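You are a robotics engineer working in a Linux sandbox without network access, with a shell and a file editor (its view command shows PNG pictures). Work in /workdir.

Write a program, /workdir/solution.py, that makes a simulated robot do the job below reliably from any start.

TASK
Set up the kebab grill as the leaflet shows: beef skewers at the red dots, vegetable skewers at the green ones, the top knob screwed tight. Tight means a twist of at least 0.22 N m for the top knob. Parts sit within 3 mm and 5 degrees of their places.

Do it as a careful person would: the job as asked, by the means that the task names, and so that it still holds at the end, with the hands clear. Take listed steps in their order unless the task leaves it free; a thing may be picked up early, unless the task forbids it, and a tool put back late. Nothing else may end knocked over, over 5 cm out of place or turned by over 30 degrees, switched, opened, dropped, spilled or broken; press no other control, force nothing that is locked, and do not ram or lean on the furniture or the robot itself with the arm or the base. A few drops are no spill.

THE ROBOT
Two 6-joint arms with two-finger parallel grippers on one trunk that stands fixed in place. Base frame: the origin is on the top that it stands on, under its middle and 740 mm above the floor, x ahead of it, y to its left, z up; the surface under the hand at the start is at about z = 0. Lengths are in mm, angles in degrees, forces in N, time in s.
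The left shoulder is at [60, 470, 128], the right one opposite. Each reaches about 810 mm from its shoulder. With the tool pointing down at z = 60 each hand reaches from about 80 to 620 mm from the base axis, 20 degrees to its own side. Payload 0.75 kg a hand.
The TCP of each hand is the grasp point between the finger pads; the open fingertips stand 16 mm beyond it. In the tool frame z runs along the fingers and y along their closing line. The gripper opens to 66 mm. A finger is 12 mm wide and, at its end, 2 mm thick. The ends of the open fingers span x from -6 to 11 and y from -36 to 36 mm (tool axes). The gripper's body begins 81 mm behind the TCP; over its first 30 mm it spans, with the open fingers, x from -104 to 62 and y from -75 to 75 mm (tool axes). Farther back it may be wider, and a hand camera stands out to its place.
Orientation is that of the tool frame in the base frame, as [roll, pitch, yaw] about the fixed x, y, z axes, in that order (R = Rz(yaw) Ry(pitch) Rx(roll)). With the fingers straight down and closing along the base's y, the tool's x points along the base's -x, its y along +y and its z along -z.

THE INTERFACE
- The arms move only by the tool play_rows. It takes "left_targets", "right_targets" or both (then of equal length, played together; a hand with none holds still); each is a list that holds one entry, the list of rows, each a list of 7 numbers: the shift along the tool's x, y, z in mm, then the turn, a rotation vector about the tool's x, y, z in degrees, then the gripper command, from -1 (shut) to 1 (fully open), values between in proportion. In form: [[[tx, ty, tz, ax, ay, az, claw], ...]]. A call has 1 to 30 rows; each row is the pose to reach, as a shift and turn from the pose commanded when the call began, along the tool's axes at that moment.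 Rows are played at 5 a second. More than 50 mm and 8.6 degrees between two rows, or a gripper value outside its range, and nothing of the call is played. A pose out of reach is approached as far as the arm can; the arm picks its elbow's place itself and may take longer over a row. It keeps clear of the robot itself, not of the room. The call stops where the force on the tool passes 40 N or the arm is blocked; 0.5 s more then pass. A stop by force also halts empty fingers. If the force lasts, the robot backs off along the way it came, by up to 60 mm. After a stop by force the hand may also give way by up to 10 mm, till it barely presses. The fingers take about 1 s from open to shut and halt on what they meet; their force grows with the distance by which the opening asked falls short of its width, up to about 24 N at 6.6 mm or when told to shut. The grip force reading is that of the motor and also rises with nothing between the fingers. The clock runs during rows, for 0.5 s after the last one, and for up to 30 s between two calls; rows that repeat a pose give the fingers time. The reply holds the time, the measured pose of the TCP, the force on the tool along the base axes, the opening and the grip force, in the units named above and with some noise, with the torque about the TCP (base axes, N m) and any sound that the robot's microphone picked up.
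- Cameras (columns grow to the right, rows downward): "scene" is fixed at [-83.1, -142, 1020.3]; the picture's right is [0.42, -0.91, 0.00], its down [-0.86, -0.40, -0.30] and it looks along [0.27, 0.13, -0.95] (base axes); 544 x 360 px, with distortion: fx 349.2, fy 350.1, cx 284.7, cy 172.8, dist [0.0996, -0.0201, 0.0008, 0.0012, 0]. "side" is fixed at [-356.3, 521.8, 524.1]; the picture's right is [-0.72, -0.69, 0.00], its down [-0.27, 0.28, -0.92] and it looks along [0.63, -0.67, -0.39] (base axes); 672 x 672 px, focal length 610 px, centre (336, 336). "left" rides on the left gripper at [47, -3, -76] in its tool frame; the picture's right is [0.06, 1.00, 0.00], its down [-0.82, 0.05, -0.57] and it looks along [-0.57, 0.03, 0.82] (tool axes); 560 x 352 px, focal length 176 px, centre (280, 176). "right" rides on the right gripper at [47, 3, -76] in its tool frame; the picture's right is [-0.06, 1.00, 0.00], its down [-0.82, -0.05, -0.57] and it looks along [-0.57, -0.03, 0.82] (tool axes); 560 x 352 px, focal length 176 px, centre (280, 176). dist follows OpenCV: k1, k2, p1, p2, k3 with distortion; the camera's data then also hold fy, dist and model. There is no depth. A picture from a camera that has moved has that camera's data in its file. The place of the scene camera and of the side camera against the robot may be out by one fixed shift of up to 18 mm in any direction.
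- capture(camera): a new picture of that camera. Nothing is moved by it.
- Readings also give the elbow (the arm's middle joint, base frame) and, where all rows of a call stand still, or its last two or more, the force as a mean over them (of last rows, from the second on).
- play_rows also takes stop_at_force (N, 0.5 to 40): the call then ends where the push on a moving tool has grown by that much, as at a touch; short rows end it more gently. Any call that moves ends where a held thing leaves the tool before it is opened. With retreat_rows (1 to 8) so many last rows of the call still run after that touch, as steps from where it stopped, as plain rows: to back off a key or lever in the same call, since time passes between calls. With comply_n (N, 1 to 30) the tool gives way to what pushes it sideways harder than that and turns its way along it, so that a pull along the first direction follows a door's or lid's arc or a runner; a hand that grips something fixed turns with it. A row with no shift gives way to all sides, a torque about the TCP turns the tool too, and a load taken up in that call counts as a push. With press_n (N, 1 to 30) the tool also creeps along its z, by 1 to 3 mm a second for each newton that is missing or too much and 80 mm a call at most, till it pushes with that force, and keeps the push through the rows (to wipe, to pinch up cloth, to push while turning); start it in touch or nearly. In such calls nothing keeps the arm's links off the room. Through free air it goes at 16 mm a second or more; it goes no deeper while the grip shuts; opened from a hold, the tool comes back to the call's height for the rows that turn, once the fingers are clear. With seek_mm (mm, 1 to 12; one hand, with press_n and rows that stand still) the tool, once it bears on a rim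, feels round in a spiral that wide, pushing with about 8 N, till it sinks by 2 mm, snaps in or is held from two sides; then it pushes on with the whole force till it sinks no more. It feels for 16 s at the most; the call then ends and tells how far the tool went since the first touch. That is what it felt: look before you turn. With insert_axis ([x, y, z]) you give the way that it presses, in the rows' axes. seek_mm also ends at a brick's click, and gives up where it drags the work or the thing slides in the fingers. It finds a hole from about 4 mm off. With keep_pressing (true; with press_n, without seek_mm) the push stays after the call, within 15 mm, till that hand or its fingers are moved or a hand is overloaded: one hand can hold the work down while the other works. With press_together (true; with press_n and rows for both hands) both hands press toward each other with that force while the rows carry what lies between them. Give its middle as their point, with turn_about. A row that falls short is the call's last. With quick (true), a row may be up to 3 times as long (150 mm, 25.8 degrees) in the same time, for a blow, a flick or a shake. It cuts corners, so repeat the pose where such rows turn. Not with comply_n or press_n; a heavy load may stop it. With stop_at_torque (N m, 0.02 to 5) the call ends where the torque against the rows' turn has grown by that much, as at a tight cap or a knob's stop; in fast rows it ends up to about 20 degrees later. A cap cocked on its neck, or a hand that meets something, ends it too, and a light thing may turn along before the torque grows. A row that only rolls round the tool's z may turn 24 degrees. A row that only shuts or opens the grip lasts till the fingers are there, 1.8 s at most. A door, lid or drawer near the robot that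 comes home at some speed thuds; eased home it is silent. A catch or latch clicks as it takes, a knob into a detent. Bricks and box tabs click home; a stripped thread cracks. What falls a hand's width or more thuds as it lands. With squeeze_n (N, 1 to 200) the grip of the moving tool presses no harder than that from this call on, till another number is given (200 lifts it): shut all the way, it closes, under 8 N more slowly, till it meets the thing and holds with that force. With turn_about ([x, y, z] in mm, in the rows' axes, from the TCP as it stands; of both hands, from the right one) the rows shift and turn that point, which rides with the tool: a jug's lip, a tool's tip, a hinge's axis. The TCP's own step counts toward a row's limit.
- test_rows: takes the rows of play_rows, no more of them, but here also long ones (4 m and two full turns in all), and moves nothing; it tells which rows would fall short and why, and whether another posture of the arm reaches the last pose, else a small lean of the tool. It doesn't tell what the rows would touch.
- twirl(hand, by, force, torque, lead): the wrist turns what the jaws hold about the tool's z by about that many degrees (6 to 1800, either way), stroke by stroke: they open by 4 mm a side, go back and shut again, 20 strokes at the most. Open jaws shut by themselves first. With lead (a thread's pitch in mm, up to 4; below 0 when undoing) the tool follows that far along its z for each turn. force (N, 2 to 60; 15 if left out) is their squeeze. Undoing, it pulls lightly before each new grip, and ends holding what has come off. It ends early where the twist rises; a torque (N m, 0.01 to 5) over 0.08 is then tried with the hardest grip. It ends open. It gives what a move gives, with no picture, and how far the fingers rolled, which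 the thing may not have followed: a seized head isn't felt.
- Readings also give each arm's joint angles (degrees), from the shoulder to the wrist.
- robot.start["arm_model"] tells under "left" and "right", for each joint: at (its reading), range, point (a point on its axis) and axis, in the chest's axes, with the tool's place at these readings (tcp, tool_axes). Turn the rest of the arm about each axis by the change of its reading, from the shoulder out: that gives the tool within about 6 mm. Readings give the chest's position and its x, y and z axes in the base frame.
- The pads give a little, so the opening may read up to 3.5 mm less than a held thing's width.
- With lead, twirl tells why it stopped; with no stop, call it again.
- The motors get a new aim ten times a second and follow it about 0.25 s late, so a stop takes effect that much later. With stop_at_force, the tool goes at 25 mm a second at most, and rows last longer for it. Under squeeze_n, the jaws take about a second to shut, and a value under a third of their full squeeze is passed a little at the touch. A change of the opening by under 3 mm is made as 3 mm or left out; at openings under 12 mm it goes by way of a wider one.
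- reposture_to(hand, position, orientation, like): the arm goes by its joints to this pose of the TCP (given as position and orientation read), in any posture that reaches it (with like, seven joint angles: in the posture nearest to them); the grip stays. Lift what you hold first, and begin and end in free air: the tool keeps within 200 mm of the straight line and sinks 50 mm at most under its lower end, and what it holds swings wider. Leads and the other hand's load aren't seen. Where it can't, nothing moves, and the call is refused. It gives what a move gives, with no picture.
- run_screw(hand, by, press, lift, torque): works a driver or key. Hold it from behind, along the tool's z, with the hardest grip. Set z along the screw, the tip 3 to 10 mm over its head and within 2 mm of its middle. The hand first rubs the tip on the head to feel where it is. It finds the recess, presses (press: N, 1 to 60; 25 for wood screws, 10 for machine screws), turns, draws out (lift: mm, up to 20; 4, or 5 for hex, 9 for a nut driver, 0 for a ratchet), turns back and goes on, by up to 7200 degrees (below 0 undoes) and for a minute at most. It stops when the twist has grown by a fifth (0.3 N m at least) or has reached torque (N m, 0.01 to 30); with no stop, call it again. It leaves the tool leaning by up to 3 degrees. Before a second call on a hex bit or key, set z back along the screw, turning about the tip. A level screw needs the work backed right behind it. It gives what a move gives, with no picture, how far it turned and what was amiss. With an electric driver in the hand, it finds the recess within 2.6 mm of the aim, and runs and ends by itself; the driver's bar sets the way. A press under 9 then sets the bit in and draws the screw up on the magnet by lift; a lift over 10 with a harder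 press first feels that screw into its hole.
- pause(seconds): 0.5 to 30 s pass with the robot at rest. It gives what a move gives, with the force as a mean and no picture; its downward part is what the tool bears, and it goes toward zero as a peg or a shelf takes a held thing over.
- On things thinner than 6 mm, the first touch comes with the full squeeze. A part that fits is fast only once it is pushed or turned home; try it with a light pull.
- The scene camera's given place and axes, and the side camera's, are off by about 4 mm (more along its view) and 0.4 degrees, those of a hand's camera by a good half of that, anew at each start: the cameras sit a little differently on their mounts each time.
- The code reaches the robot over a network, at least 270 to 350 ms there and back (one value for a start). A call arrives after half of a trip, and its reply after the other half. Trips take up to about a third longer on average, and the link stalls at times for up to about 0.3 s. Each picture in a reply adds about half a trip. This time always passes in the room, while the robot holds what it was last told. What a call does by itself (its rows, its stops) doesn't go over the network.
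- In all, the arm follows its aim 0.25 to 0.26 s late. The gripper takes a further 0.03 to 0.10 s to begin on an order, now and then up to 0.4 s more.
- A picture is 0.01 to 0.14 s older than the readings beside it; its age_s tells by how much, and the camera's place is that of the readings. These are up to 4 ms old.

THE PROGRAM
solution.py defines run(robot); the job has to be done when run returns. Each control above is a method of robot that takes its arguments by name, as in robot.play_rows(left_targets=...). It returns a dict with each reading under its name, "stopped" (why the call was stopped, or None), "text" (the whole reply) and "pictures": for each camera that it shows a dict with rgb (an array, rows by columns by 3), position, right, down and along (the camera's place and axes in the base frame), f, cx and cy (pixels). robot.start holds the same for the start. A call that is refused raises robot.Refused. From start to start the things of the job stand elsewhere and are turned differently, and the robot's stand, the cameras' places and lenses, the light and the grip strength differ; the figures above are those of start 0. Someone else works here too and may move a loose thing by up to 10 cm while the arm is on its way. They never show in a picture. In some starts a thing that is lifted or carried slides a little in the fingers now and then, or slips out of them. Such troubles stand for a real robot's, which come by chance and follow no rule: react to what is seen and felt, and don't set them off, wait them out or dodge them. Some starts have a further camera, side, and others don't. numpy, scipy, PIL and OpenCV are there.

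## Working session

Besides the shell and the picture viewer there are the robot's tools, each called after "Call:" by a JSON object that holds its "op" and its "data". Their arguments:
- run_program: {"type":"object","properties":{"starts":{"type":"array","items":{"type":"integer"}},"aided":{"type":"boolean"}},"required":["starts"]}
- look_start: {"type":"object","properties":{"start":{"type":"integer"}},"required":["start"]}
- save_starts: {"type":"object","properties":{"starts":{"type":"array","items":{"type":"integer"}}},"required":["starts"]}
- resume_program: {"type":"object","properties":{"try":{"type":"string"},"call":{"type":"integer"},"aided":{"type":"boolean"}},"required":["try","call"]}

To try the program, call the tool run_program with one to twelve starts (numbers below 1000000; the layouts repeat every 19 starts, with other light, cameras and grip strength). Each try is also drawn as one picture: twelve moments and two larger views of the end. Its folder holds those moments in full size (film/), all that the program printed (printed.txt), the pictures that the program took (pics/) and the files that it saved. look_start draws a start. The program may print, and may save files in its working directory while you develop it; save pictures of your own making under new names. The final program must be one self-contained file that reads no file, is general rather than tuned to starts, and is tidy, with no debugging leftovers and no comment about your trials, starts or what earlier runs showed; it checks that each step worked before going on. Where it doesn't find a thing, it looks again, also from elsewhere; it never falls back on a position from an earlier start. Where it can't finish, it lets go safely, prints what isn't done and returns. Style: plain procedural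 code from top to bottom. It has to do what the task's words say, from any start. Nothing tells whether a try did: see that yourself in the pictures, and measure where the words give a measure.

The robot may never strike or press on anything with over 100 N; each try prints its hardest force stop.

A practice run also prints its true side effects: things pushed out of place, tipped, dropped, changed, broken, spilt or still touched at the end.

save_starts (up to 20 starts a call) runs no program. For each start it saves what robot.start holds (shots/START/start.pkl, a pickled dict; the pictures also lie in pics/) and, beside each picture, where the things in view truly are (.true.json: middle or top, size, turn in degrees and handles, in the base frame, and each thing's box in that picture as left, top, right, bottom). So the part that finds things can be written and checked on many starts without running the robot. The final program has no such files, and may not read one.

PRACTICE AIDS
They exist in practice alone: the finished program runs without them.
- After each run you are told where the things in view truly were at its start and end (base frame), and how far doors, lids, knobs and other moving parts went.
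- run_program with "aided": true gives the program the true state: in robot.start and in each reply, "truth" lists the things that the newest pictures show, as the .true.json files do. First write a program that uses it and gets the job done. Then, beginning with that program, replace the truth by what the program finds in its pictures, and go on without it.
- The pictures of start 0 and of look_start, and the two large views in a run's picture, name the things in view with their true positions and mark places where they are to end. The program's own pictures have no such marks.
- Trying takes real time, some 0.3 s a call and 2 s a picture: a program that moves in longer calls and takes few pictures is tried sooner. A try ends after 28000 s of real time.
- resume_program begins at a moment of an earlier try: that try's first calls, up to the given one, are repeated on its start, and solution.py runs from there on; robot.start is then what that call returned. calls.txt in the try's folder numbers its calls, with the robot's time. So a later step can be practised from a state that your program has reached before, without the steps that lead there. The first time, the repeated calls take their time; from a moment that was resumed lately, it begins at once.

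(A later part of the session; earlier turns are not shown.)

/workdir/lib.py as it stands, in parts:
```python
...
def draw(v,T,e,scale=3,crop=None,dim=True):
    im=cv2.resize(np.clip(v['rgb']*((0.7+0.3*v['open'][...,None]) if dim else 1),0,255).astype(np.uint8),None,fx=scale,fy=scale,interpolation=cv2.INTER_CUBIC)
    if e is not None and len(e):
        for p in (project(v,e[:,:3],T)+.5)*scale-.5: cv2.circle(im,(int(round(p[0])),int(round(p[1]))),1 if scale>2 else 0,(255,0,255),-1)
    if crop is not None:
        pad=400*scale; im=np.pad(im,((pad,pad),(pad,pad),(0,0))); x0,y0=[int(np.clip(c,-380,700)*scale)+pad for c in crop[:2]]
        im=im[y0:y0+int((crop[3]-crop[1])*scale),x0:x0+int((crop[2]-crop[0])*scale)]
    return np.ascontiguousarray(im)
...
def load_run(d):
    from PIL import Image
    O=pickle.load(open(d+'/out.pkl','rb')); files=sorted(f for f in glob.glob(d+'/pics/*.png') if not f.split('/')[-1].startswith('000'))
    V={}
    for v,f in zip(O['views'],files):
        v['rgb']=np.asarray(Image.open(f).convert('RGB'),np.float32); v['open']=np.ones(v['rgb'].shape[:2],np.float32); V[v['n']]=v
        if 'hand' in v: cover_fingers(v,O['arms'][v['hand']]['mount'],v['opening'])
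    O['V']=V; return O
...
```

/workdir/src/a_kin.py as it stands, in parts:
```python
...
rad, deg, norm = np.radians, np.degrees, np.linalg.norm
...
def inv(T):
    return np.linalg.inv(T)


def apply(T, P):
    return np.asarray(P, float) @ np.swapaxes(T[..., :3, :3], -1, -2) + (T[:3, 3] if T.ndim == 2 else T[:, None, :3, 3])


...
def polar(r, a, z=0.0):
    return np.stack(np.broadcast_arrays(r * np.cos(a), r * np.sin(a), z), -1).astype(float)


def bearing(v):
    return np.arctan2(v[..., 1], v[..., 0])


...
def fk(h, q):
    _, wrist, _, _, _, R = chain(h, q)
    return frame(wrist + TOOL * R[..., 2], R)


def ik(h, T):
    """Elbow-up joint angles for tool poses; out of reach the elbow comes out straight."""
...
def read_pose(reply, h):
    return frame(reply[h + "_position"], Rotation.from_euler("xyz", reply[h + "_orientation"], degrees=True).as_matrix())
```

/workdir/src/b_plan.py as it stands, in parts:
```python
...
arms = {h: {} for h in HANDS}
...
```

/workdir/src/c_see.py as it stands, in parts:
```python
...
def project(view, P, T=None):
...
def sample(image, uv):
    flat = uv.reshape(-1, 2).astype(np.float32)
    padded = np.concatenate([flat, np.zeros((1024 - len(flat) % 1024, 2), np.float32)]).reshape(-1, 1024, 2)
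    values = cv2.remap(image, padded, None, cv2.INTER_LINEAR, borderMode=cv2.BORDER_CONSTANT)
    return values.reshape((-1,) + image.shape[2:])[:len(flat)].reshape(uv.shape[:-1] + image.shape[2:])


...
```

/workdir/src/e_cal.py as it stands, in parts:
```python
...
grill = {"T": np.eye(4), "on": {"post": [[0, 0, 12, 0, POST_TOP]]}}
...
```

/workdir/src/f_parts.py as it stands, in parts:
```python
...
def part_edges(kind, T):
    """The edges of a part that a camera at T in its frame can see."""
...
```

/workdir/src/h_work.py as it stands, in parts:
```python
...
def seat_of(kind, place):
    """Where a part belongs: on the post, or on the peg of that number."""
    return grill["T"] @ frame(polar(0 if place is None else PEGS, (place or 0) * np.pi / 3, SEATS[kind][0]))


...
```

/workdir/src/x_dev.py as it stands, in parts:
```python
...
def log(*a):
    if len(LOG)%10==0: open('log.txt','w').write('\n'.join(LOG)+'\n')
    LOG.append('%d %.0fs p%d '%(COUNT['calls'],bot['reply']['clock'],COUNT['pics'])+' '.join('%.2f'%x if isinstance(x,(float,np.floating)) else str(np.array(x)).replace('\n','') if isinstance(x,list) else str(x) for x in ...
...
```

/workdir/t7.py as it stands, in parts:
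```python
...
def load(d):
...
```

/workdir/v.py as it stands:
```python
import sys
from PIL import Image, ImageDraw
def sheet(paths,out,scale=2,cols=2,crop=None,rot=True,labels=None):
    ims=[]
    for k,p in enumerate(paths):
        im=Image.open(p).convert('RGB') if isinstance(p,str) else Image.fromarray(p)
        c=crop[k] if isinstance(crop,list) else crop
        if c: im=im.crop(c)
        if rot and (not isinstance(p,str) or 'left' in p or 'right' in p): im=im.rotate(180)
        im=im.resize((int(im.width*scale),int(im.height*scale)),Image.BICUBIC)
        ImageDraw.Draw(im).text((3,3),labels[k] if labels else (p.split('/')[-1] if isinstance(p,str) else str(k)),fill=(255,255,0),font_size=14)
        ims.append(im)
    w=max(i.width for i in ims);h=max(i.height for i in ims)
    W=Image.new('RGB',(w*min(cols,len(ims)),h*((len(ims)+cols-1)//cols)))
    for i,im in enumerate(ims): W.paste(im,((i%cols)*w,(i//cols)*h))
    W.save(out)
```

```bash
cd /workdir && for s in 38 39 40 41 43 46 56; do echo == $s; grep "TROUBLE\|DROP\|lies\|doubt\|survey \|Error\|misfit" runs/010_start$s/log.txt | grep -v CHECK | cut -c1-170; done
```

```text
== 38
46 140s p17 misfit [0.6 1.  1.1 1.4 1.1 0.5 0.6 1.1 0.8 0.4 0.6 0.8 1.4 0.9]
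47 140s p18 survey be191,244 be271,208 be306,288 ve328,230 ve248,266 ve213,186 st483,205 gu488,82 co476,-190 cu148,-19 cu252,-217 cu337,-212 cu163,-282 cu413,-334 cu240,-
59 186s p20 DROP cup 3 -70 [ 140. -140.    0.]
63 195s p21 lies [   7. -102.   18.]
83 249s p26 DROP beef skewer 3 0 [140. 100.   0.]
88 260s p27 lies [124.  17.  13.]
108 306s p31 DROP knob 1 60 [ 360. -180.    0.]
112 316s p32 lies [ 360. -180.    0.]
128 349s p36 DROP cup 2 -50 [ 200. -180.    0.]
132 357s p37 lies [ 313. -238.   19.]
150 399s p41 DROP collar 1 60 [ 180. -180.    0.]
154 407s p42 lies [130. -58.  26.]
164 427s p45 TROUBLE there is no way to the place of the vegetable skewer
180 467s p47 DROP guard 1 25 [ 200. -140.    0.]
185 482s p48 lies [ 170. -102.   27.]
202 520s p52 DROP cup 5 -80 [ 400. -320.    0.]
206 529s p53 lies [ 349. -177.   18.]
== 39
47 156s p17 misfit [0.9 0.7 1.4 0.6 0.8 0.5 0.7 0.5 0.4 0.7 0.5 0.7 0.5 0.5]
48 156s p18 survey be212,349 be270,284 be336,342 ve208,287 ve274,345 ve332,280 st499,258 gu297,-72 co416,-184 cu215,-90 cu92,-82 cu303,-152 cu113,-184 cu305,-265 cu194,-2
60 207s p20 DROP cup 2 -70 [420. 120.   0.]
64 219s p21 lies [321. -35.  18.]
84 269s p26 DROP beef skewer 3 0 [420. 120.   0.]
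88 279s p27 lies [454.  36.  13.]
95 295s p30 TROUBLE the knob isn't where it was
115 343s p32 DROP cup 1 50 [180. -80.   0.]
120 358s p33 lies [ 223. -338.   18.]
139 395s p37 DROP collar 1 60 [ 440. -240.    0.]
144 406s p38 lies [335. -97.  10.]
161 445s p43 TROUBLE there is no way to the place of the vegetable skewer
168 466s p44 TROUBLE the guard isn't where it was
185 504s p46 DROP cup 4 -40.00 [ 140. -140.    0.]
189 513s p47 lies [179. -52.  18.]
== 40
50 168s p17 misfit [1.3 1.5 1.4 0.9 1.7 1.5 1.6 0.5 0.7 0.7 0.7 0.7 0.7 0.8]
51 168s p18 survey be260,263 be384,263 be322,201 ve322,263 ve384,201 ve260,201 st525,117 gu454,250 co398,-120 cu233,-180 cu331,-245 cu166,-286 cu61,-283 cu417,-320 cu264,
63 214s p20 DROP cup 6 -70 [ 140. -120.    0.]
67 223s p21 lies [ 241. -120.   26.]
86 271s p26 DROP beef skewer 2 0 [140. 200.   0.]
91 283s p27 lies [168. 220.  13.]
102 311s p31 TROUBLE the knob isn't where it was
118 349s p33 DROP cup 2 -50 [ 300. -320.    0.]
122 357s p34 lies [317. -56.  18.]
139 392s p38 DROP collar 1 60 [ 400. -160.    0.]
143 402s p39 lies [473. -23.  23.]
161 438s p44 TROUBLE there is no way to the place of the vegetable skewer
173 465s p46 TROUBLE there is no way to the place of the guard
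188 496s p48 DROP cup 3 40.00 [ 180. -320.    0.]
192 505s p49 lies [  -3. -316.   18.]
== 41
48 157s p17 misfit [0.9 0.6 1.6 1.  0.7 1.7 1.  1.  1.3 1.5 1.5 1.  0.8 1.2]
49 157s p18 survey be399,275 be279,243 be355,200 ve295,184 ve339,259 ve415,216 st578,147 gu482,-12 co481,-199 cu112,-76 cu247,-184 cu121,-223 cu406,-358 cu385,-162 cu278,
61 207s p20 DROP cup 1 -70 [140. 120.   0.]
65 216s p21 lies [154. 183.  18.]
82 256s p26 DROP beef skewer 1 0 [140.  60.   0.]
87 268s p27 lies [222. 113.  13.]
100 302s p29 DROP knob 1 60 [160. -80.   0.]
105 316s p30 lies [160. -80.   0.]
127 370s p34 DROP cup 2 50 [140. 300.   0.]
131 378s p35 lies [144. 225.  19.]
150 425s p39 DROP collar 1 -60 [ 440. -260.    0.]
154 434s p40 lies [ 355. -279.   10.]
169 467s p45 TROUBLE there is no way to the place of the vegetable skewer
182 499s p47 TROUBLE a move was stopped in row 8 (left hand): the held thing left the tool; the commanded pose is now the measured one
199 538s p49 DROP cup 3 -40.00 [ 140. -220.    0.]
203 546s p50 lies [ 218. -102.   19.]
== 43
56 193s p17 misfit [1.  0.5 0.5 0.9 0.6 0.4 0.9 1.1 0.9 0.6 1.2 0.8 0.7 1.5]
59 217s p19 doubt cup 0.17 [ 551.9 -407.5    0.2]
62 227s p20 doubt cup 0.34 [558.8 -19.   -0.1]
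62 227s p20 survey be399,194 be426,278 be315,221 ve370,250 ve454,223 ve343,166 st605,173 gu458,-37 co453,-253 cu320,-267 cu379,-171 cu204,-193 cu176,-290 cu247,-274 kn475
72 250s p22 TROUBLE there is no way to the place of the cup
88 280s p25 DROP beef skewer 3 0 [140. 180.   0.]
92 289s p26 lies [138. 106.  13.]
107 327s p30 TROUBLE there is no way to the place of the knob
120 357s p32 TROUBLE there is no way to the place of the cup
136 390s p34 DROP collar 1 60 [ 420. -300.    0.]
140 399s p35 lies [ 508. -231.   10.]
158 436s p40 DROP vegetable skewer 3 0 [220. 320.   0.]
162 444s p41 lies [319. 317.  13.]
179 484s p45 DROP guard 1 25 [440.  80.   0.]
183 494s p46 lies [421.  40.  23.]
201 538s p50 DROP cup 1 -40.00 [ 360. -280.    0.]
205 545s p51 lies [ 437. -243.   19.]
== 46
48 155s p17 misfit [0.8 0.5 0.6 0.4 0.9 0.5 0.6 0.8 0.7 0.3 1.  0.6 0.6 0.8]
49 155s p18 survey be237,306 be360,319 be305,251 ve299,313 ve367,258 ve244,245 st534,175 gu433,19 co410,-202 cu104,-117 cu411,-117 cu215,-199 cu302,-256 cu176,-314 cu7,-1
61 202s p20 DROP cup 3 -70 [ 200. -200.    0.]
65 210s p21 lies [ 334. -231.   19.]
84 256s p26 DROP beef skewer 2 0 [ 220. -120.    0.]
88 266s p27 lies [ 129. -139.   13.]
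105 307s p31 DROP knob 1 -60 [140. 240.   0.]
109 316s p32 lies [140. 240.   0.]
127 363s p36 DROP cup 2 50 [ 300. -100.    0.]
131 373s p37 lies [252. -41.  19.]
147 410s p41 DROP collar 1 -60 [ 440. -160.    0.]
151 420s p42 lies [372. -68.  10.]
166 454s p47 TROUBLE there is no way to the place of the vegetable skewer
181 486s p49 DROP guard 1 25 [440.  20.   0.]
185 496s p50 lies [436.  49.  23.]
204 540s p54 DROP cup 5 40.00 [ 200. -300.    0.]
209 550s p55 lies [ 162. -394.   18.]
== 56
49 162s p17 misfit [1.  0.6 0.8 1.  0.9 0.4 1.2 0.4 0.6 0.7 0.6 0.5 0.3 0.9]
50 162s p18 survey be347,288 be285,226 be223,288 ve347,226 ve285,288 ve223,226 st473,129 gu455,0 co423,-221 cu342,-180 cu237,-201 cu87,-223 cu376,-328 cu214,-380 cu459,-3
56 191s p20 TROUBLE the cup isn't where it was
73 235s p23 DROP beef skewer 1 0 [ 140. -140.    0.]
77 246s p24 lies [ 235. -155.   13.]
97 292s p28 DROP knob 1 60 [ 440. -120.    0.]
102 306s p29 lies [ 440. -120.    0.]
119 343s p33 DROP cup 4 -50 [ 320. -320.    0.]
123 350s p34 lies [ 475. -307.   18.]
140 390s p38 DROP collar 1 60 [ 300. -320.    0.]
144 400s p39 lies [ 203. -522.   10.]
160 433s p44 TROUBLE there is no way to the place of the vegetable skewer
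175 467s p46 DROP guard 1 25 [400.   0.   0.]
179 476s p47 lies [492. -22.  23.]
197 524s p51 DROP cup 3 40.00 [ 300. -320.    0.]
201 533s p52 lies [ 338. -461.   19.]
```

```bash
cd /workdir && cat > t50.py <<'E'
from lib import *
ims=[];labs=[]
for s in (47,49):
    O=load_run('runs/010_start%d'%s)
    for n,v in O['V'].items():
        if v.get('side') and v['kind']!='knob':
            C=v['G1']@inv(v['holder'])@v['T']
            uv=project(v,np.array([[0,0,30.]]),C)[0]
            e=np.zeros((8,12)); e[:,2]=np.linspace(0,35,8)
            ims.append(draw(v,C,e[[0,-1]],3,(uv[0]-55,uv[1]-55,uv[0]+55,uv[1]+55),False)); labs.append('%d p%d'%(s,n))
sheet(ims,'view/a.png',1,6,rot=False,labels=labs)
E
python t50.py
```

```text
(no output)
```

View /workdir/view/a.png

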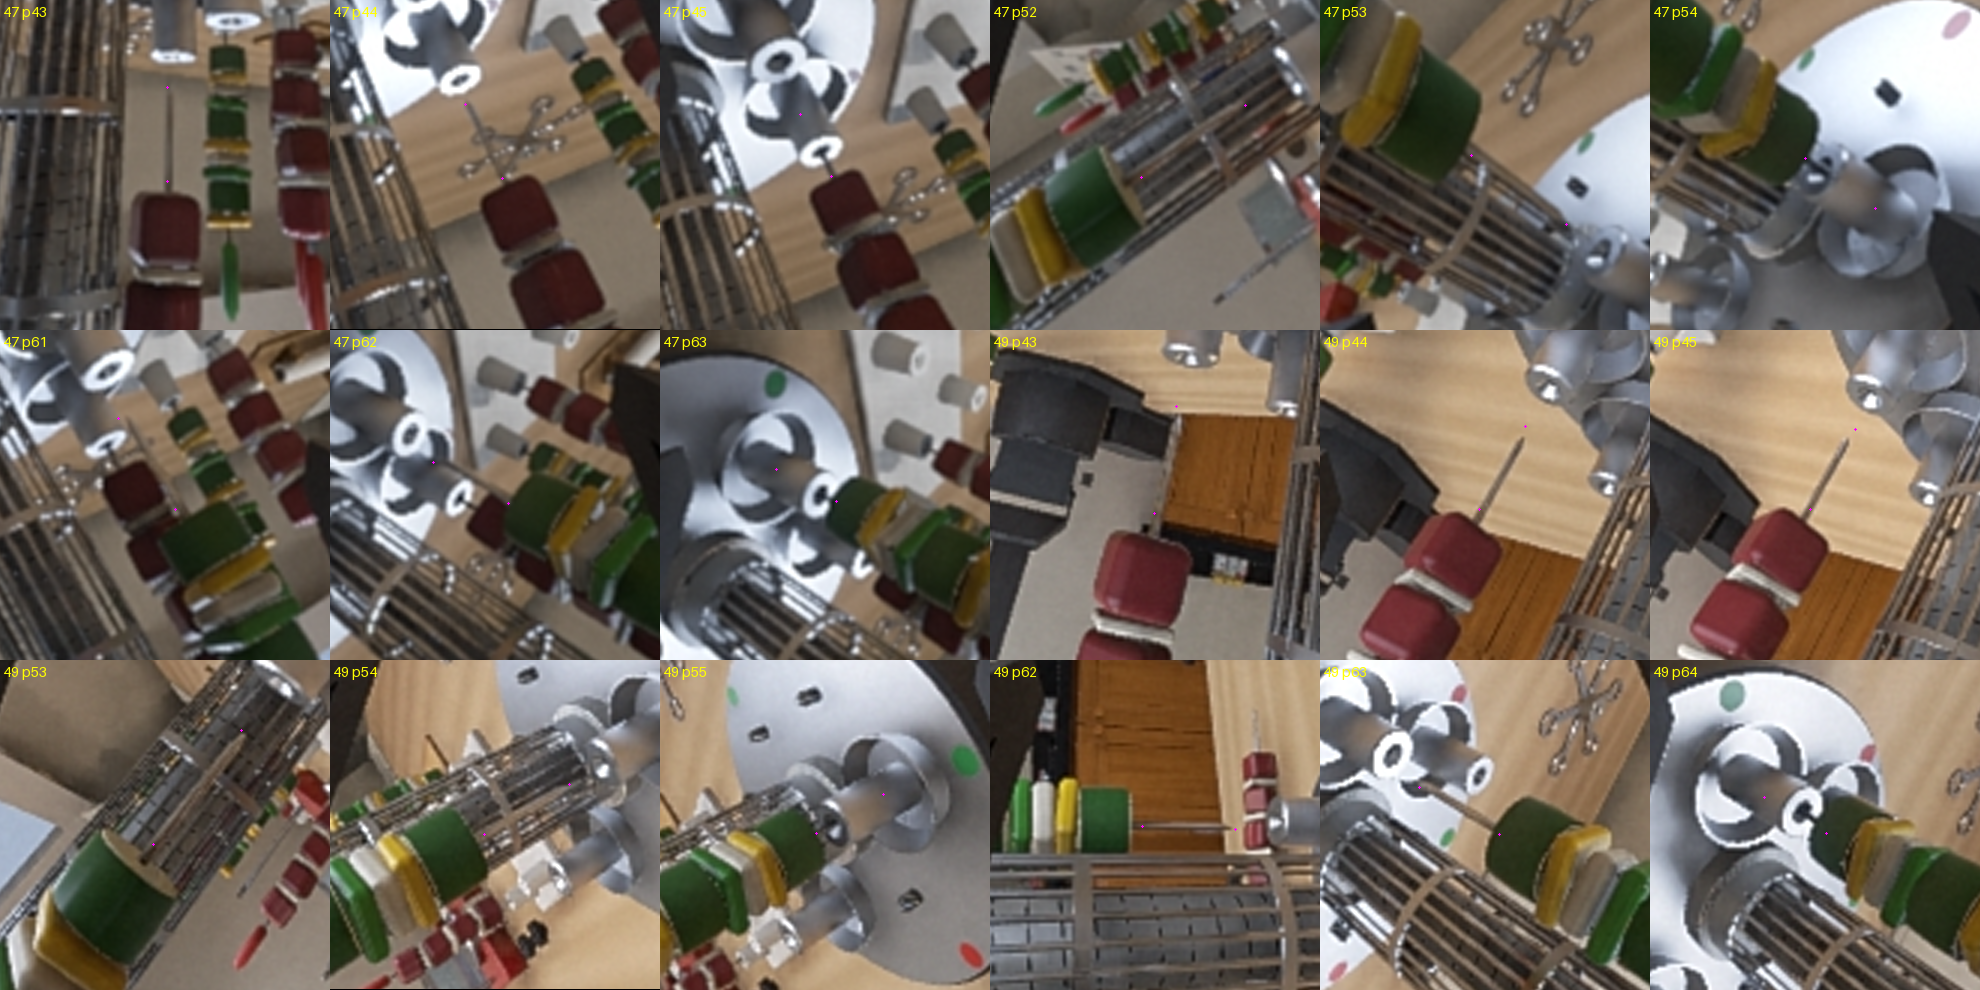

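```bash
cd /workdir && for s in 47 49; do grep -A400 "MOUNT beef" runs/010_start$s/log.txt | grep "  at\|lowered\|hold\|wiggle" | cut -c1-120; done; cat > t51.py <<'E'
from lib import *
ims=[];labs=[]
for s in (47,49):
    O=load_run('runs/010_start%d'%s)
    ns=[n for n,v in O['V'].items() if v.get('kind')=='knob']
    for n in ns:
        v=O['V'][n]
        C=v['G1']@inv(v['holder'])@v['T']
        uv=project(v,np.array([[0,0,5.]]),C)[0]
        e=part_edges('knob',C)[::3]
        ims.append(draw(v,C,e,3,(uv[0]-55,uv[1]-55,uv[0]+55,uv[1]+55),False)); labs.append('%d p%d'%(s,n))
sheet(ims,'view/a.png',1,5,rot=False,labels=labs)
E
python t51.py
```

```text
199 484s p42 hold beef skewer 0.86 [ 0.7  0.1 -1.5] [-0.  -0.6 -0. ]
205 498s p44   at 33.00 [ 0.4 -1.9 33.5] [ 0.8 -0.9  1. ]
210 504s p44   at 16.00 [ 0.5 -1.2 17.7] [ 1.8 -4.5  1.3]
211 506s p44   at 4.50 [ 0.6 -0.9  6.1] [ 2.4 -2.7  1.3]
212 508s p44   at -7.00 [ 3.6 -2.3  0.5] [ 1.5 -2.6  5.2]
213 509s p44   at -0.03 [ 0.6 -0.   4.2] [-2.2  1.6 -2.6]
213 509s p44 lowered True
233 544s p51 hold vegetable skewer 0.86 [ 0.4 -0.1 -0.3] [ 0.2  0.4 -0. ]
238 560s p53   at 33.00 [ 1.7  2.4 32.6] [ 2.7 -7.2  2.3]
242 565s p53   at 16.00 [-0.  -0.4 16.2] [ 1.2 -7.7  2.6]
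243 567s p53   at 4.50 [ 0.7 -1.   4.5] [ 2.5 -6.   1.3]
244 569s p53   at -7.00 [ 1.6 -1.  -0.8] [ 0.9 -0.5  1.4]
245 570s p53   at -1.32 [ 0.  -0.6 -0.4] [-2.2  5.3 -1.9]
245 570s p53 lowered True
265 607s p60 hold vegetable skewer 0.80 [ 0.2  0.1 -0.6] [-0.2 -0.5 -0. ]
270 622s p62   at 33.00 [ 3.1  1.2 34.1] [ 0.9 -0.5  1.3]
275 628s p62   at 16.00 [ 0.2 -0.3 14.5] [ 2.3 -3.1  1. ]
276 630s p62   at 4.50 [0.1 0.1 3.3] [ 0.9 -3.6  0.9]
277 632s p62   at -7.00 [ 5.2 -3.3 -0.7] [ 0.6 -1.2  8.9]
278 633s p62   at -1.20 [ 0.1  2.2 -0.1] [-1.8  2.6 -2. ]
278 633s p62 lowered True
296 671s p68 hold knob 0.51 [-0.8  0.2  4.7] [-0.  -0.1  0. ]
303 693s p70   at 14.00 [-0.9  1.1 15.4] [3.2 7.3 3.2]
306 698s p70   at -3.00 [ 0.2 -0.9 -1.7] [3.1 7.3 2.6]
307 699s p70   at -7.00 [ 0.  -1.  -2.7] [3.3 5.4 4.2]
308 700s p70   at -3.19 [-0.1 -0.9 -2.5] [-1.6 -5.7 -3.8]
308 700s p70 lowered True
310 700s p72 hold knob 0.71 [ 0.5  0.5 -0. ] [-0.1 -0.1  0. ]
200 504s p42 hold beef skewer 0.84 [ 1.   0.2 -1.7] [ 0.7  0.3 -0. ]
207 520s p44   at 33.00 [ 0.6  0.4 38.3] [ 0.7 -1.8  0.4]
212 526s p44   at 16.00 [-1.3 -1.3 25. ] [ 1.9 -1.5  6.3]
213 528s p44   at 42.00 [-2.2  0.9 38.7] [-3.5  2.7 -3.3]
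213 528s p44 lowered False
242 599s p52 hold vegetable skewer 0.70 [-0.8  0.2  0.8] [-0.6  0.   0. ]
247 612s p54   at 33.00 [-1.2  1.  32.6] [ 3.5 -6.5  2.6]
252 619s p54   at 16.00 [-1.7  0.2 15.2] [ 2.3 -6.5  1.7]
253 621s p54   at 4.50 [-0.8 -0.4  2.9] [ 2.6 -6.6  1.5]
254 622s p54   at -7.00 [ 1.3 -0.1 -0.5] [ 1.4 -5.2  5. ]
255 624s p54   at -0.99 [0.  0.2 0.2] [-1.   6.1 -2.6]
255 624s p54 lowered True
275 663s p61 hold vegetable skewer 0.86 [-1.1  0.1  1.1] [ 0.9 -0.3  0. ]
283 694s p63   at 33.00 [ 0.3 -0.4 31.7] [ 0.7 -1.2  1.6]
284 696s p63   at 16.00 [ 1.8  0.3 15.5] [ 3.  -3.9  1.7]
285 698s p63   at 4.50 [1.7 0.  5.1] [ 2.7 -4.5  1.9]
286 699s p63   at -7.00 [ 3.  -0.9 -0.2] [ 2.7 -2.9  6.1]
287 701s p63   at -0.72 [ 2.5 -0.3  4.6] [-1.6  1.9 -2.3]
287 701s p63 lowered True
311 764s p69 hold knob 0.51 [1.3 0.  1.4] [ 0.  -0.1 -0. ]
318 784s p71   at 14.00 [ 0.  -0.9 14. ] [3.7 6.5 2.2]
321 788s p71   at -3.00 [-0.6 -0.4  1.9] [3.3 4.2 2.4]
322 790s p71   at -7.00 [-0.4 -0.6 -2.1] [3.1 3.9 1.8]
323 791s p71   at -2.61 [ 0.4 -0.5 -1.7] [-2.  -6.8 -2.8]
323 791s p71 lowered True
325 791s p73 hold knob 0.67 [ 0.2 -0.4  0.2] [ 0.   4.9 -0. ]
```

View /workdir/view/a.png

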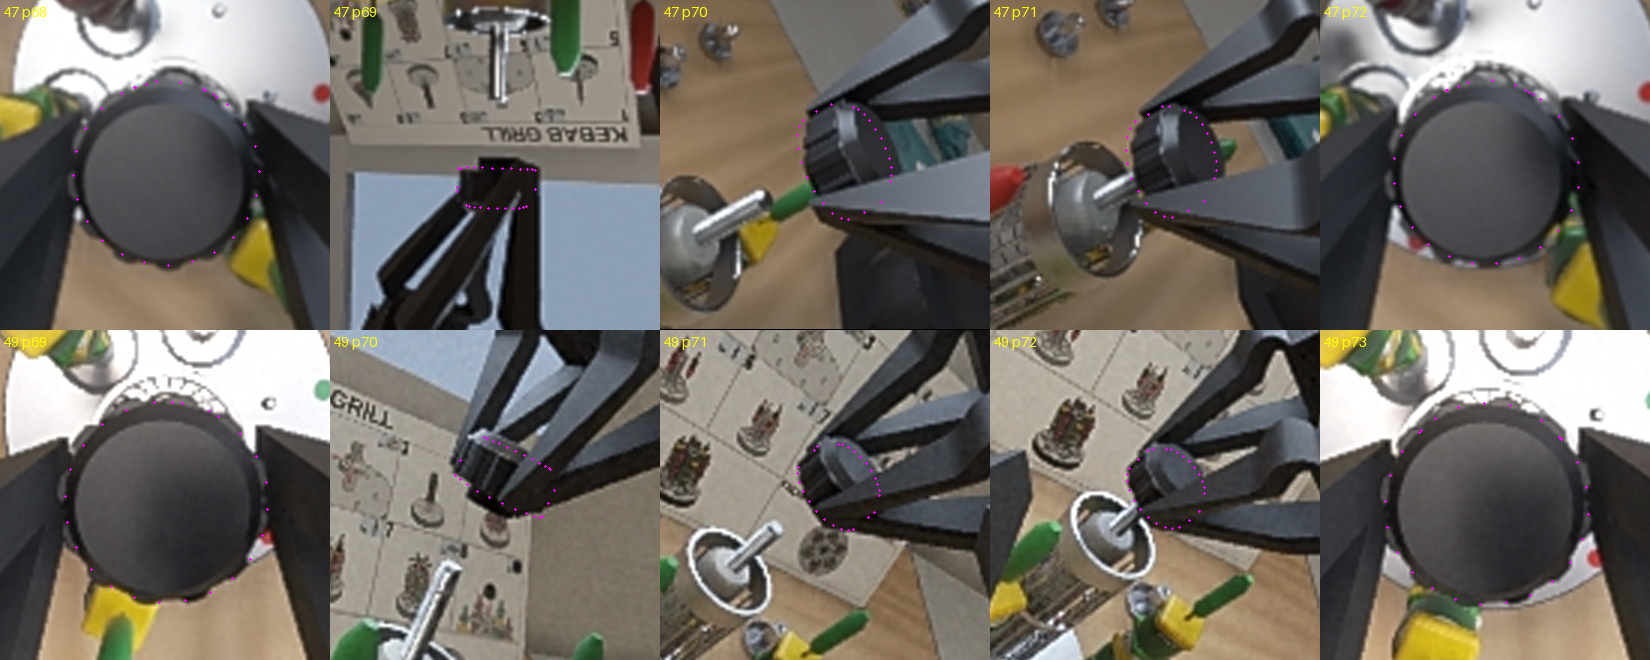

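```bash
cd /workdir && cat > t52.py <<'E'
from lib import *
ims=[];labs=[]
for s in (47,49):
    O=load_run('runs/010_start%d'%s)
    for n,v in O['V'].items():
        if v.get('side') and v['kind']!='knob':
            C=v['G1']@inv(v['holder'])@v['T']
            a=bearing(C[:3,3])+np.pi/2
            u,z=np.meshgrid(np.arange(-26,26.1,.25),np.arange(195,-25,-.25))
            im=sample(v['rgb'],project(v,polar(u,a,z),C)).clip(0,255).astype(np.uint8)
            for zz in range(0,200,10): im[int((195-zz)*4),100:109 if zz%50 else 120]=(255,0,255)
            im[::8,104]=(0,255,255)
            ims.append(np.ascontiguousarray(im)); labs.append('%d p%d'%(s,n))
sheet(ims[:9],'view/a.png',1,9,rot=False,labels=labs[:9]); sheet(ims[9:],'view/b.png',1,9,rot=False,labels=labs[9:])
E
python t52.py
```

```text
(no output)
```

View /workdir/view/a.png

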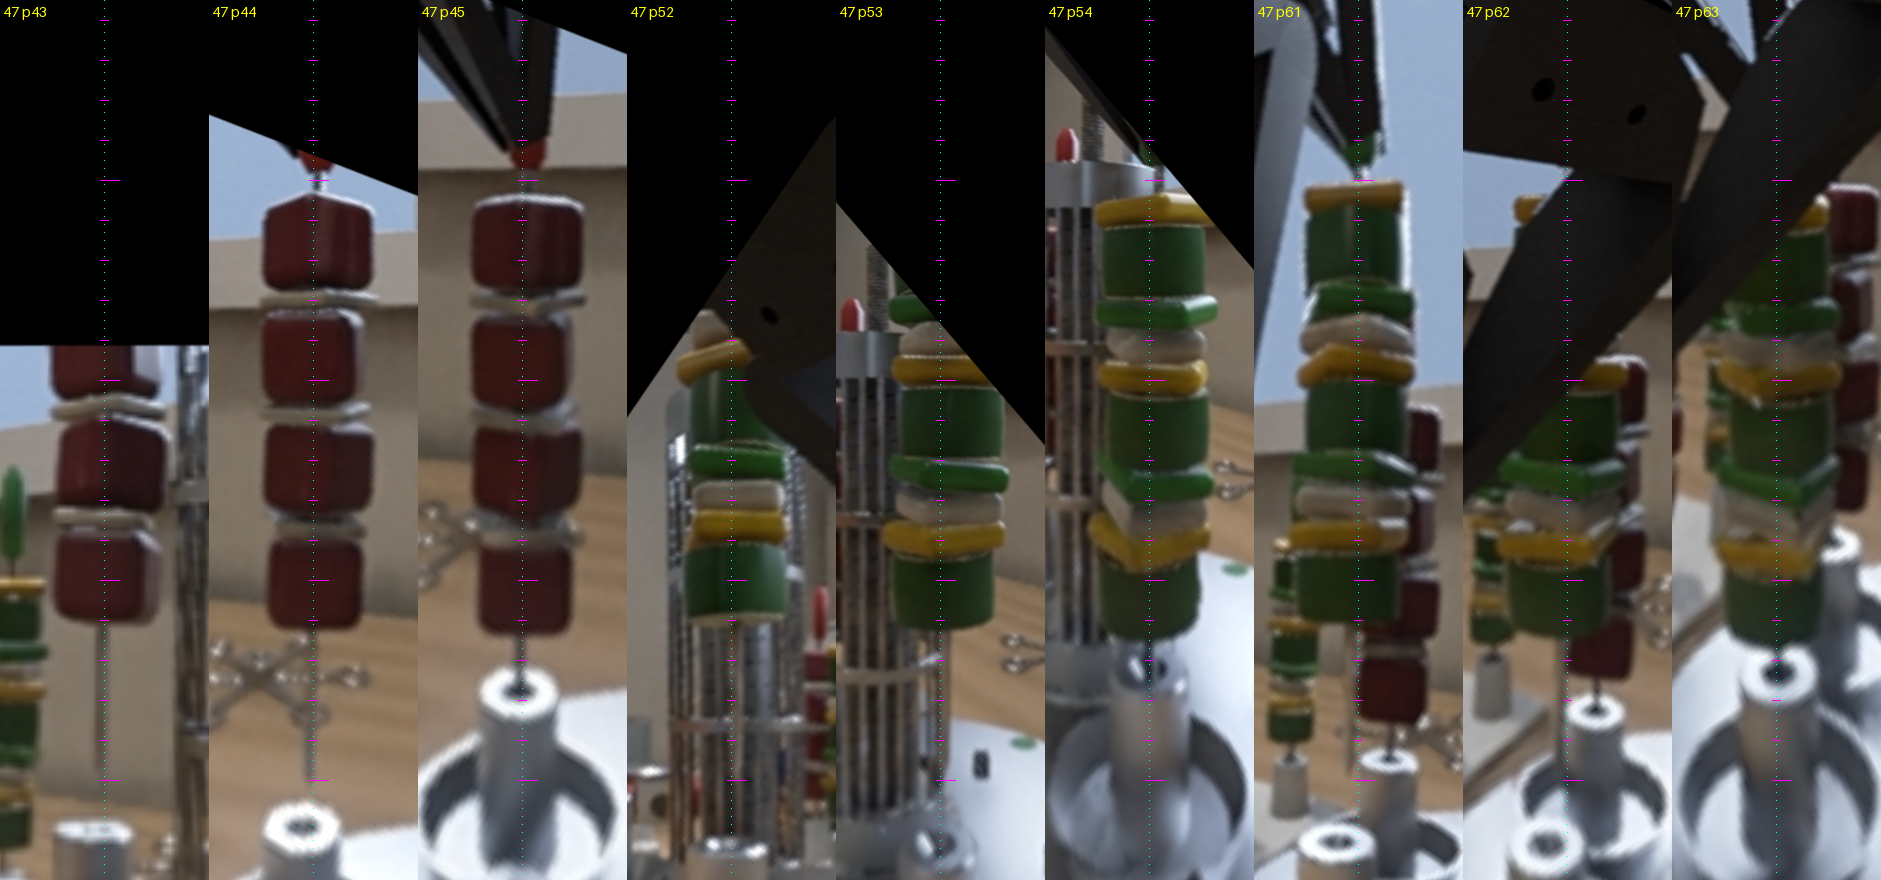

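View /workdir/view/b.png

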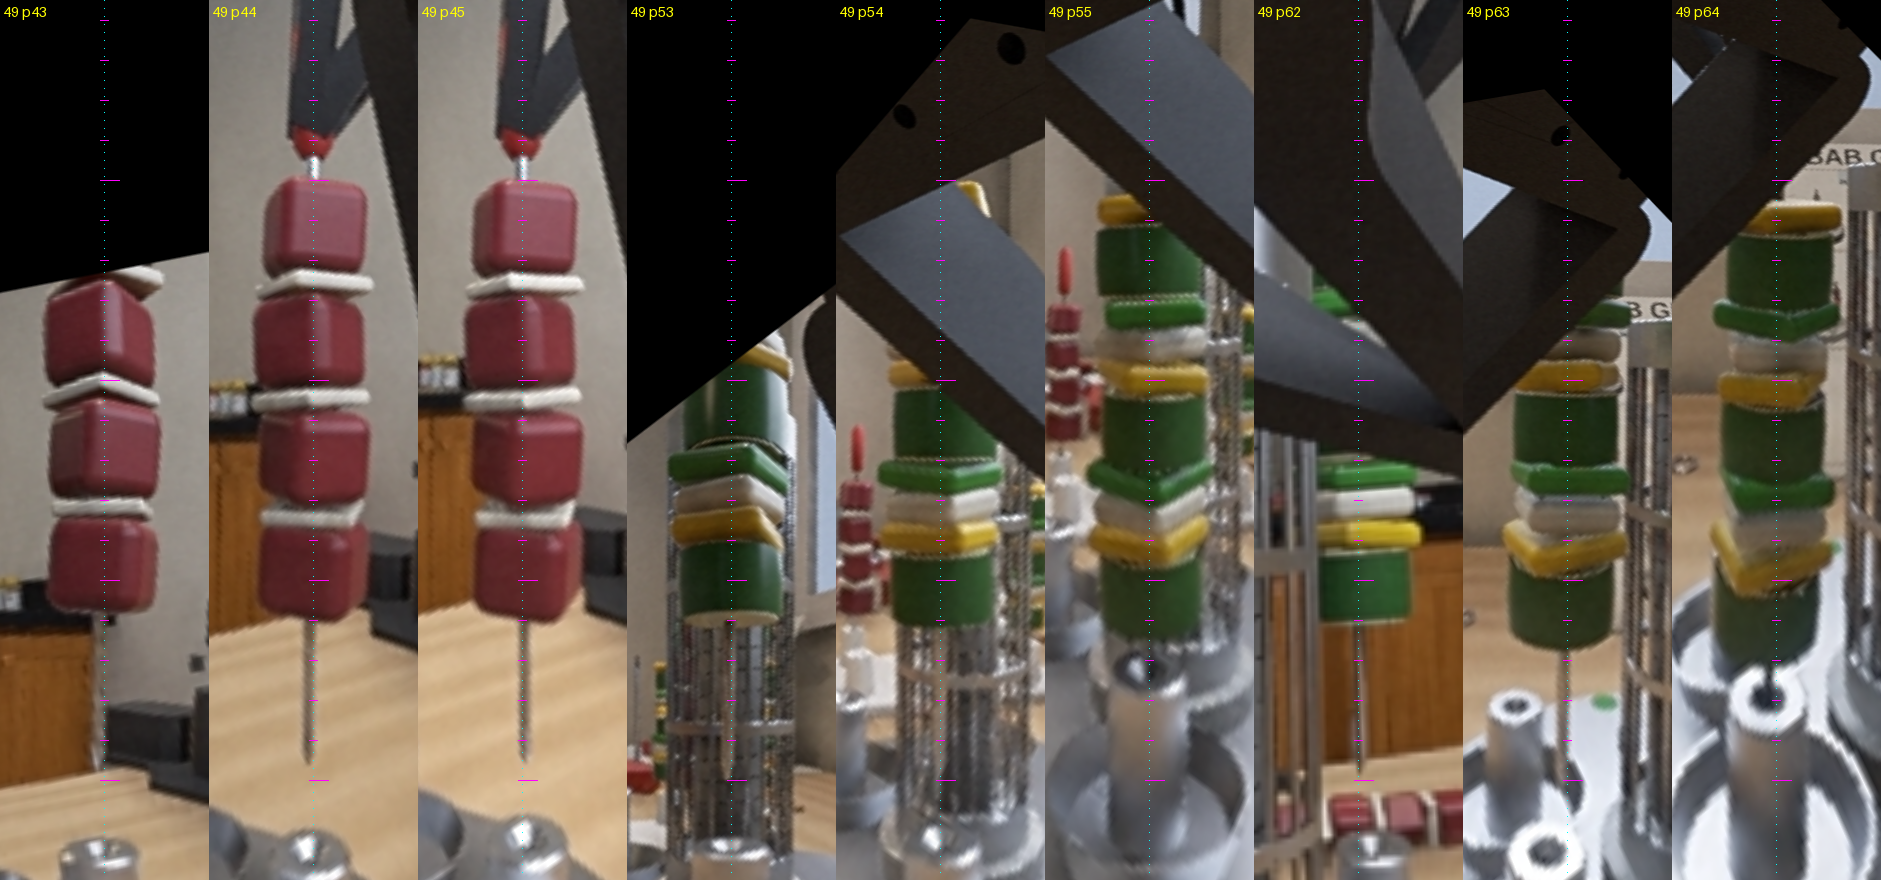

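```bash
cd /workdir && cat > t53.py <<'E'
from lib import *
O=load_run('runs/010_start49'); arms.update(O['arms']); grill.update(O['grill'])
v=O['V'][44]; G=v['G1']; seat=seat_of('beef skewer',1)
for n,name,r in O['trace']:
    if 197<=n<=214:
        q=ik('left',read_pose(r,'left'))+arms['left']['offset']; T=fk('left',q)
        print(n,name,r['clock'],apply(inv(seat),(T@inv(G))[:3,3]),deg(q),r['left_force'],r['left_moment'])
print(O['trace'][5][2]['text'])
E
python t53.py; sed -n 208,216p runs/010_start49/calls.txt | cut -c1-400
```

```text
197 play_rows 494.4 [144.43 231.2   -4.64] [-10.4    8.6   82.21 -23.61  97.25 108.31] [-0.9, 0.9, -2.5] [0.02, -0.12, -0.01]
198 play_rows 499.5 [-38.42 269.08  57.15] [-15.99 -28.74 108.38 -25.11 100.45  87.9 ] [1.7, -0.9, 0.8] [-0.06, 0.03, -0.05]
199 play_rows 503.9 [ 1.12  2.34 42.39] [-47.89  16.32  62.24 -23.99  94.23  70.89] [-1.5, 0.6, -2.5] [-0.07, -0.08, -0.02]
201 play_rows 506.3 [ 1.01  2.24 42.79] [-47.9   16.34  62.13 -23.99  94.3   70.83] [-1.0, 0.9, -2.4] [-0.02, -0.05, -0.04]
202 play_rows 510.5 [ 0.8  1.9 43.2] [-47.97  16.29  62.13 -23.96  94.27  70.84] [1.5, -1.2, -0.5] [0.0, 0.04, -0.07]
203 play_rows 514.3 [ 0.81  1.64 43.41] [-48.01  16.2   62.22 -23.93  94.16  70.81] [0.2, -0.8, -1.0] [-0.01, 0.03, -0.07]
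205 play_rows 517.4 [ 0.68  1.55 43.61] [-48.02  16.25  62.1  -23.94  94.25  70.85] [-0.2, -0.8, -0.7] [-0.02, 0.02, -0.05]
207 play_rows 519.6 [ 0.63  0.25 38.34] [-47.62  16.33  63.19 -24.58  93.39  71.62] [0.7, -1.8, 0.4] [0.02, 0.01, 0.03]
208 play_rows 520.6 [-0.16  1.16 26.44] [-47.51  17.77  63.28 -24.74  93.35  71.49] [-1.8, 1.3, -1.7] [-0.04, -0.05, 0.0]
209 play_rows 521.6 [ 1.41 -1.66 33.27] [-47.53  17.67  62.17 -24.77  93.73  71.16] [0.3, 0.1, -1.6] [-0.04, -0.09, -0.03]
210 play_rows 522.7 [ 1.28 -2.56 37.28] [-47.53  17.32  61.98 -24.87  93.81  71.15] [2.7, -3.0, 1.1] [0.02, -0.06, 0.03]
211 play_rows 523.8 [-0.25  2.29 29.59] [-47.64  16.78  64.11 -24.45  92.88  71.49] [4.9, -3.7, 1.4] [0.04, 0.09, 0.01]
212 play_rows 526.0 [-1.47 -1.01 24.95] [-47.75  15.05  67.76 -24.75  89.86  73.11] [1.9, -1.5, 6.3] [0.07, -0.06, 0.02]
213 play_rows 527.9 [-2.03  1.32 38.74] [-47.87  17.22  61.7  -24.54  94.7   70.68] [-3.5, 2.7, -3.3] [-0.04, -0.04, -0.03]
clock: 13.2
left_position: [231.1, 501.1, 349.8]
left_orientation: [179.9, 25.1, -169.9]
left_force: [0.3, 0.7, 1.7]
left_moment: [0.0, 0.06, -0.05]
left_opening: 66.0
left_grasp_force: 0.1
left_joint angles: [-10.3, -45.2, 0.0, 105.4, 0.0, 94.8, -0.2]
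left_elbow: [-108.1, 439.0, 382.0]
right_position: [232.9, -499.9, 351.6]
right_orientation: [-179.7, 25.0, 170.1]
right_force: [1.5, 1.4, 0.6]
right_moment: [0.0, 0.07, -0.05]
right_opening: 66.0
right_grasp_force: 0.2
right_joint angles: [-9.2, -44.8, 0.0, 104.9, -0.6, 94.9, 0.6]
right_elbow: [-107.0, -442.9, 383.0]
right joints allow a turn about the tool's z of: [170.0, -170.0]
chest position: [-0.0, 0.1, 128.0]
chest axes: [[1.0, 0.0, 0.0], [0.0, 1.0, 0.0], [0.0, 0.0, 1.0]]
208 520.6 s play_rows
209 521.6 s play_rows
210 522.7 s play_rows
211 523.8 s play_rows
212 526.0 s play_rows
213 527.9 s play_rows
214 528.2 s capture
215 532.7 s play_rows
216 537.0 s play_rows
```

```bash
cd /workdir && cat > t54.py <<'E'
from lib import *
import re
rows=[]
for d in sorted(glob.glob('runs/009_start*'))+['runs/010_start47','runs/010_start49']:
    try: O=pickle.load(open(d+'/out.pkl','rb'))
    except Exception: continue
    V={v['n']:v for v in O['views']}
    for b in open(d+'/log.txt').read().split('MOUNT ')[1:]:
        if 'skewer' not in b.split('\n')[0]: continue
        ls=b.split('\n'); hs=[i for i,l in enumerate(ls) if ' hold ' in l]
        if not hs: continue
        n=int(ls[hs[0]].split()[2][1:]); v=V[n]; A=inv(v['G1']); A0=inv(v['G0'])
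        ats=[float(l.split('[')[1].split(']')[0].split()[2]) for l in ls[hs[0]:hs[1] if len(hs)>1 else None] if '  at' in l]
        print(d[-2:],n,'tip y %.1f (G0 %.1f) handle y %.1f'%(A[1,3],A0[1,3],apply(A,[0,0,170])[1]),'tilt %.1f'%deg(np.arctan2(A[0,2],-A[2,2])),'ok' if len(hs)==1 else 'MISS',ats)
E
python t54.py
```

```text
23 51 tip y 0.9 (G0 0.2) handle y 0.2 tilt -23.4 MISS [32.9, 27.6, 41.0]
23 62 tip y -0.4 (G0 -1.8) handle y 0.4 tilt -23.5 MISS [34.8, 28.2, 41.9]
23 72 tip y -3.1 (G0 -0.8) handle y 0.1 tilt -23.7 ok [33.9, 15.0, 4.0, 0.5, 7.5]
23 77 tip y 0.1 (G0 -1.0) handle y 0.3 tilt -24.9 ok [32.6, 15.2, 3.1, 0.3, 1.5]
23 82 tip y 4.5 (G0 2.5) handle y 0.1 tilt -25.7 MISS [32.7, 27.3, 42.2]
23 89 tip y -0.6 (G0 1.0) handle y 0.1 tilt -24.6 ok [31.9, 15.7, 4.9, 0.1, 3.0]
33 50 tip y 3.8 (G0 2.4) handle y -0.3 tilt -25.1 ok [30.8, 16.3, 6.5, -0.6, 2.0]
33 55 tip y 1.7 (G0 0.9) handle y 0.0 tilt -24.2 MISS [34.5, 25.9, 40.9]
33 61 tip y 4.0 (G0 1.9) handle y 0.1 tilt -25.0 ok [31.7, 16.0, 5.3, -1.2, -1.0]
33 66 tip y 2.9 (G0 1.5) handle y 0.2 tilt -25.2 ok [32.6, 20.5, 4.5, -1.5, 0.1]
33 71 tip y 2.2 (G0 1.1) handle y 0.1 tilt -24.6 ok [37.9, 16.7, 5.8, -1.1, 2.9]
33 76 tip y -1.5 (G0 0.6) handle y -0.2 tilt -25.4 ok [32.9, 18.9, 7.6, -2.9, 1.4]
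34 57 tip y 2.2 (G0 -0.3) handle y 0.1 tilt -25.5 ok [32.9, 19.2, 7.1, -2.8, 1.5]
34 62 tip y -0.4 (G0 -1.8) handle y 0.1 tilt -25.3 MISS [34.0, 25.1, 41.7]
34 71 tip y 0.3 (G0 -1.3) handle y 0.1 tilt -25.2 MISS [31.6, 25.0, 40.7]
35 51 tip y 1.2 (G0 1.0) handle y 0.2 tilt -25.0 MISS [32.8, 28.6, 42.8]
35 58 tip y -4.7 (G0 -1.6) handle y -0.0 tilt -24.6 MISS [32.6, 29.1, 43.7]
35 65 tip y 0.6 (G0 -0.6) handle y 0.1 tilt -24.9 MISS [34.7, 28.7, 40.4]
35 75 tip y 3.8 (G0 0.2) handle y 0.1 tilt -25.2 MISS [31.7, 27.5, 43.0]
35 84 tip y -1.8 (G0 0.5) handle y -0.1 tilt -26.5 ok [32.9, 17.7, 4.3, -2.6, -0.1]
35 89 tip y 3.7 (G0 -0.4) handle y 0.3 tilt -24.6 MISS [33.5, 29.3, 42.6]
36 51 tip y 3.0 (G0 -0.5) handle y 0.1 tilt -35.2 MISS [31.1, 26.0, 44.2]
36 60 tip y 0.2 (G0 -0.7) handle y 0.2 tilt -24.8 ok [31.2, 16.4, 5.2, -4.4, -4.5, 1.6]
47 42 tip y 1.1 (G0 1.0) handle y 0.1 tilt -24.2 ok [33.5, 17.7, 6.1, 0.5, 4.2]
47 51 tip y -0.3 (G0 -0.7) handle y -0.1 tilt -25.3 ok [32.6, 16.2, 4.5, -0.8, -0.4]
47 60 tip y 0.8 (G0 1.1) handle y 0.0 tilt -24.4 ok [34.1, 14.5, 3.3, -0.7, -0.1]
49 42 tip y 3.3 (G0 1.1) handle y 0.1 tilt -25.2 ok [38.3, 25.0, 38.7]
49 52 tip y -1.1 (G0 0.4) handle y 0.2 tilt -25.1 ok [32.6, 15.2, 2.9, -0.5, 0.2]
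49 61 tip y 3.0 (G0 0.4) handle y 0.1 tilt -25.1 ok [31.7, 15.5, 5.1, -0.2, 4.6]
```

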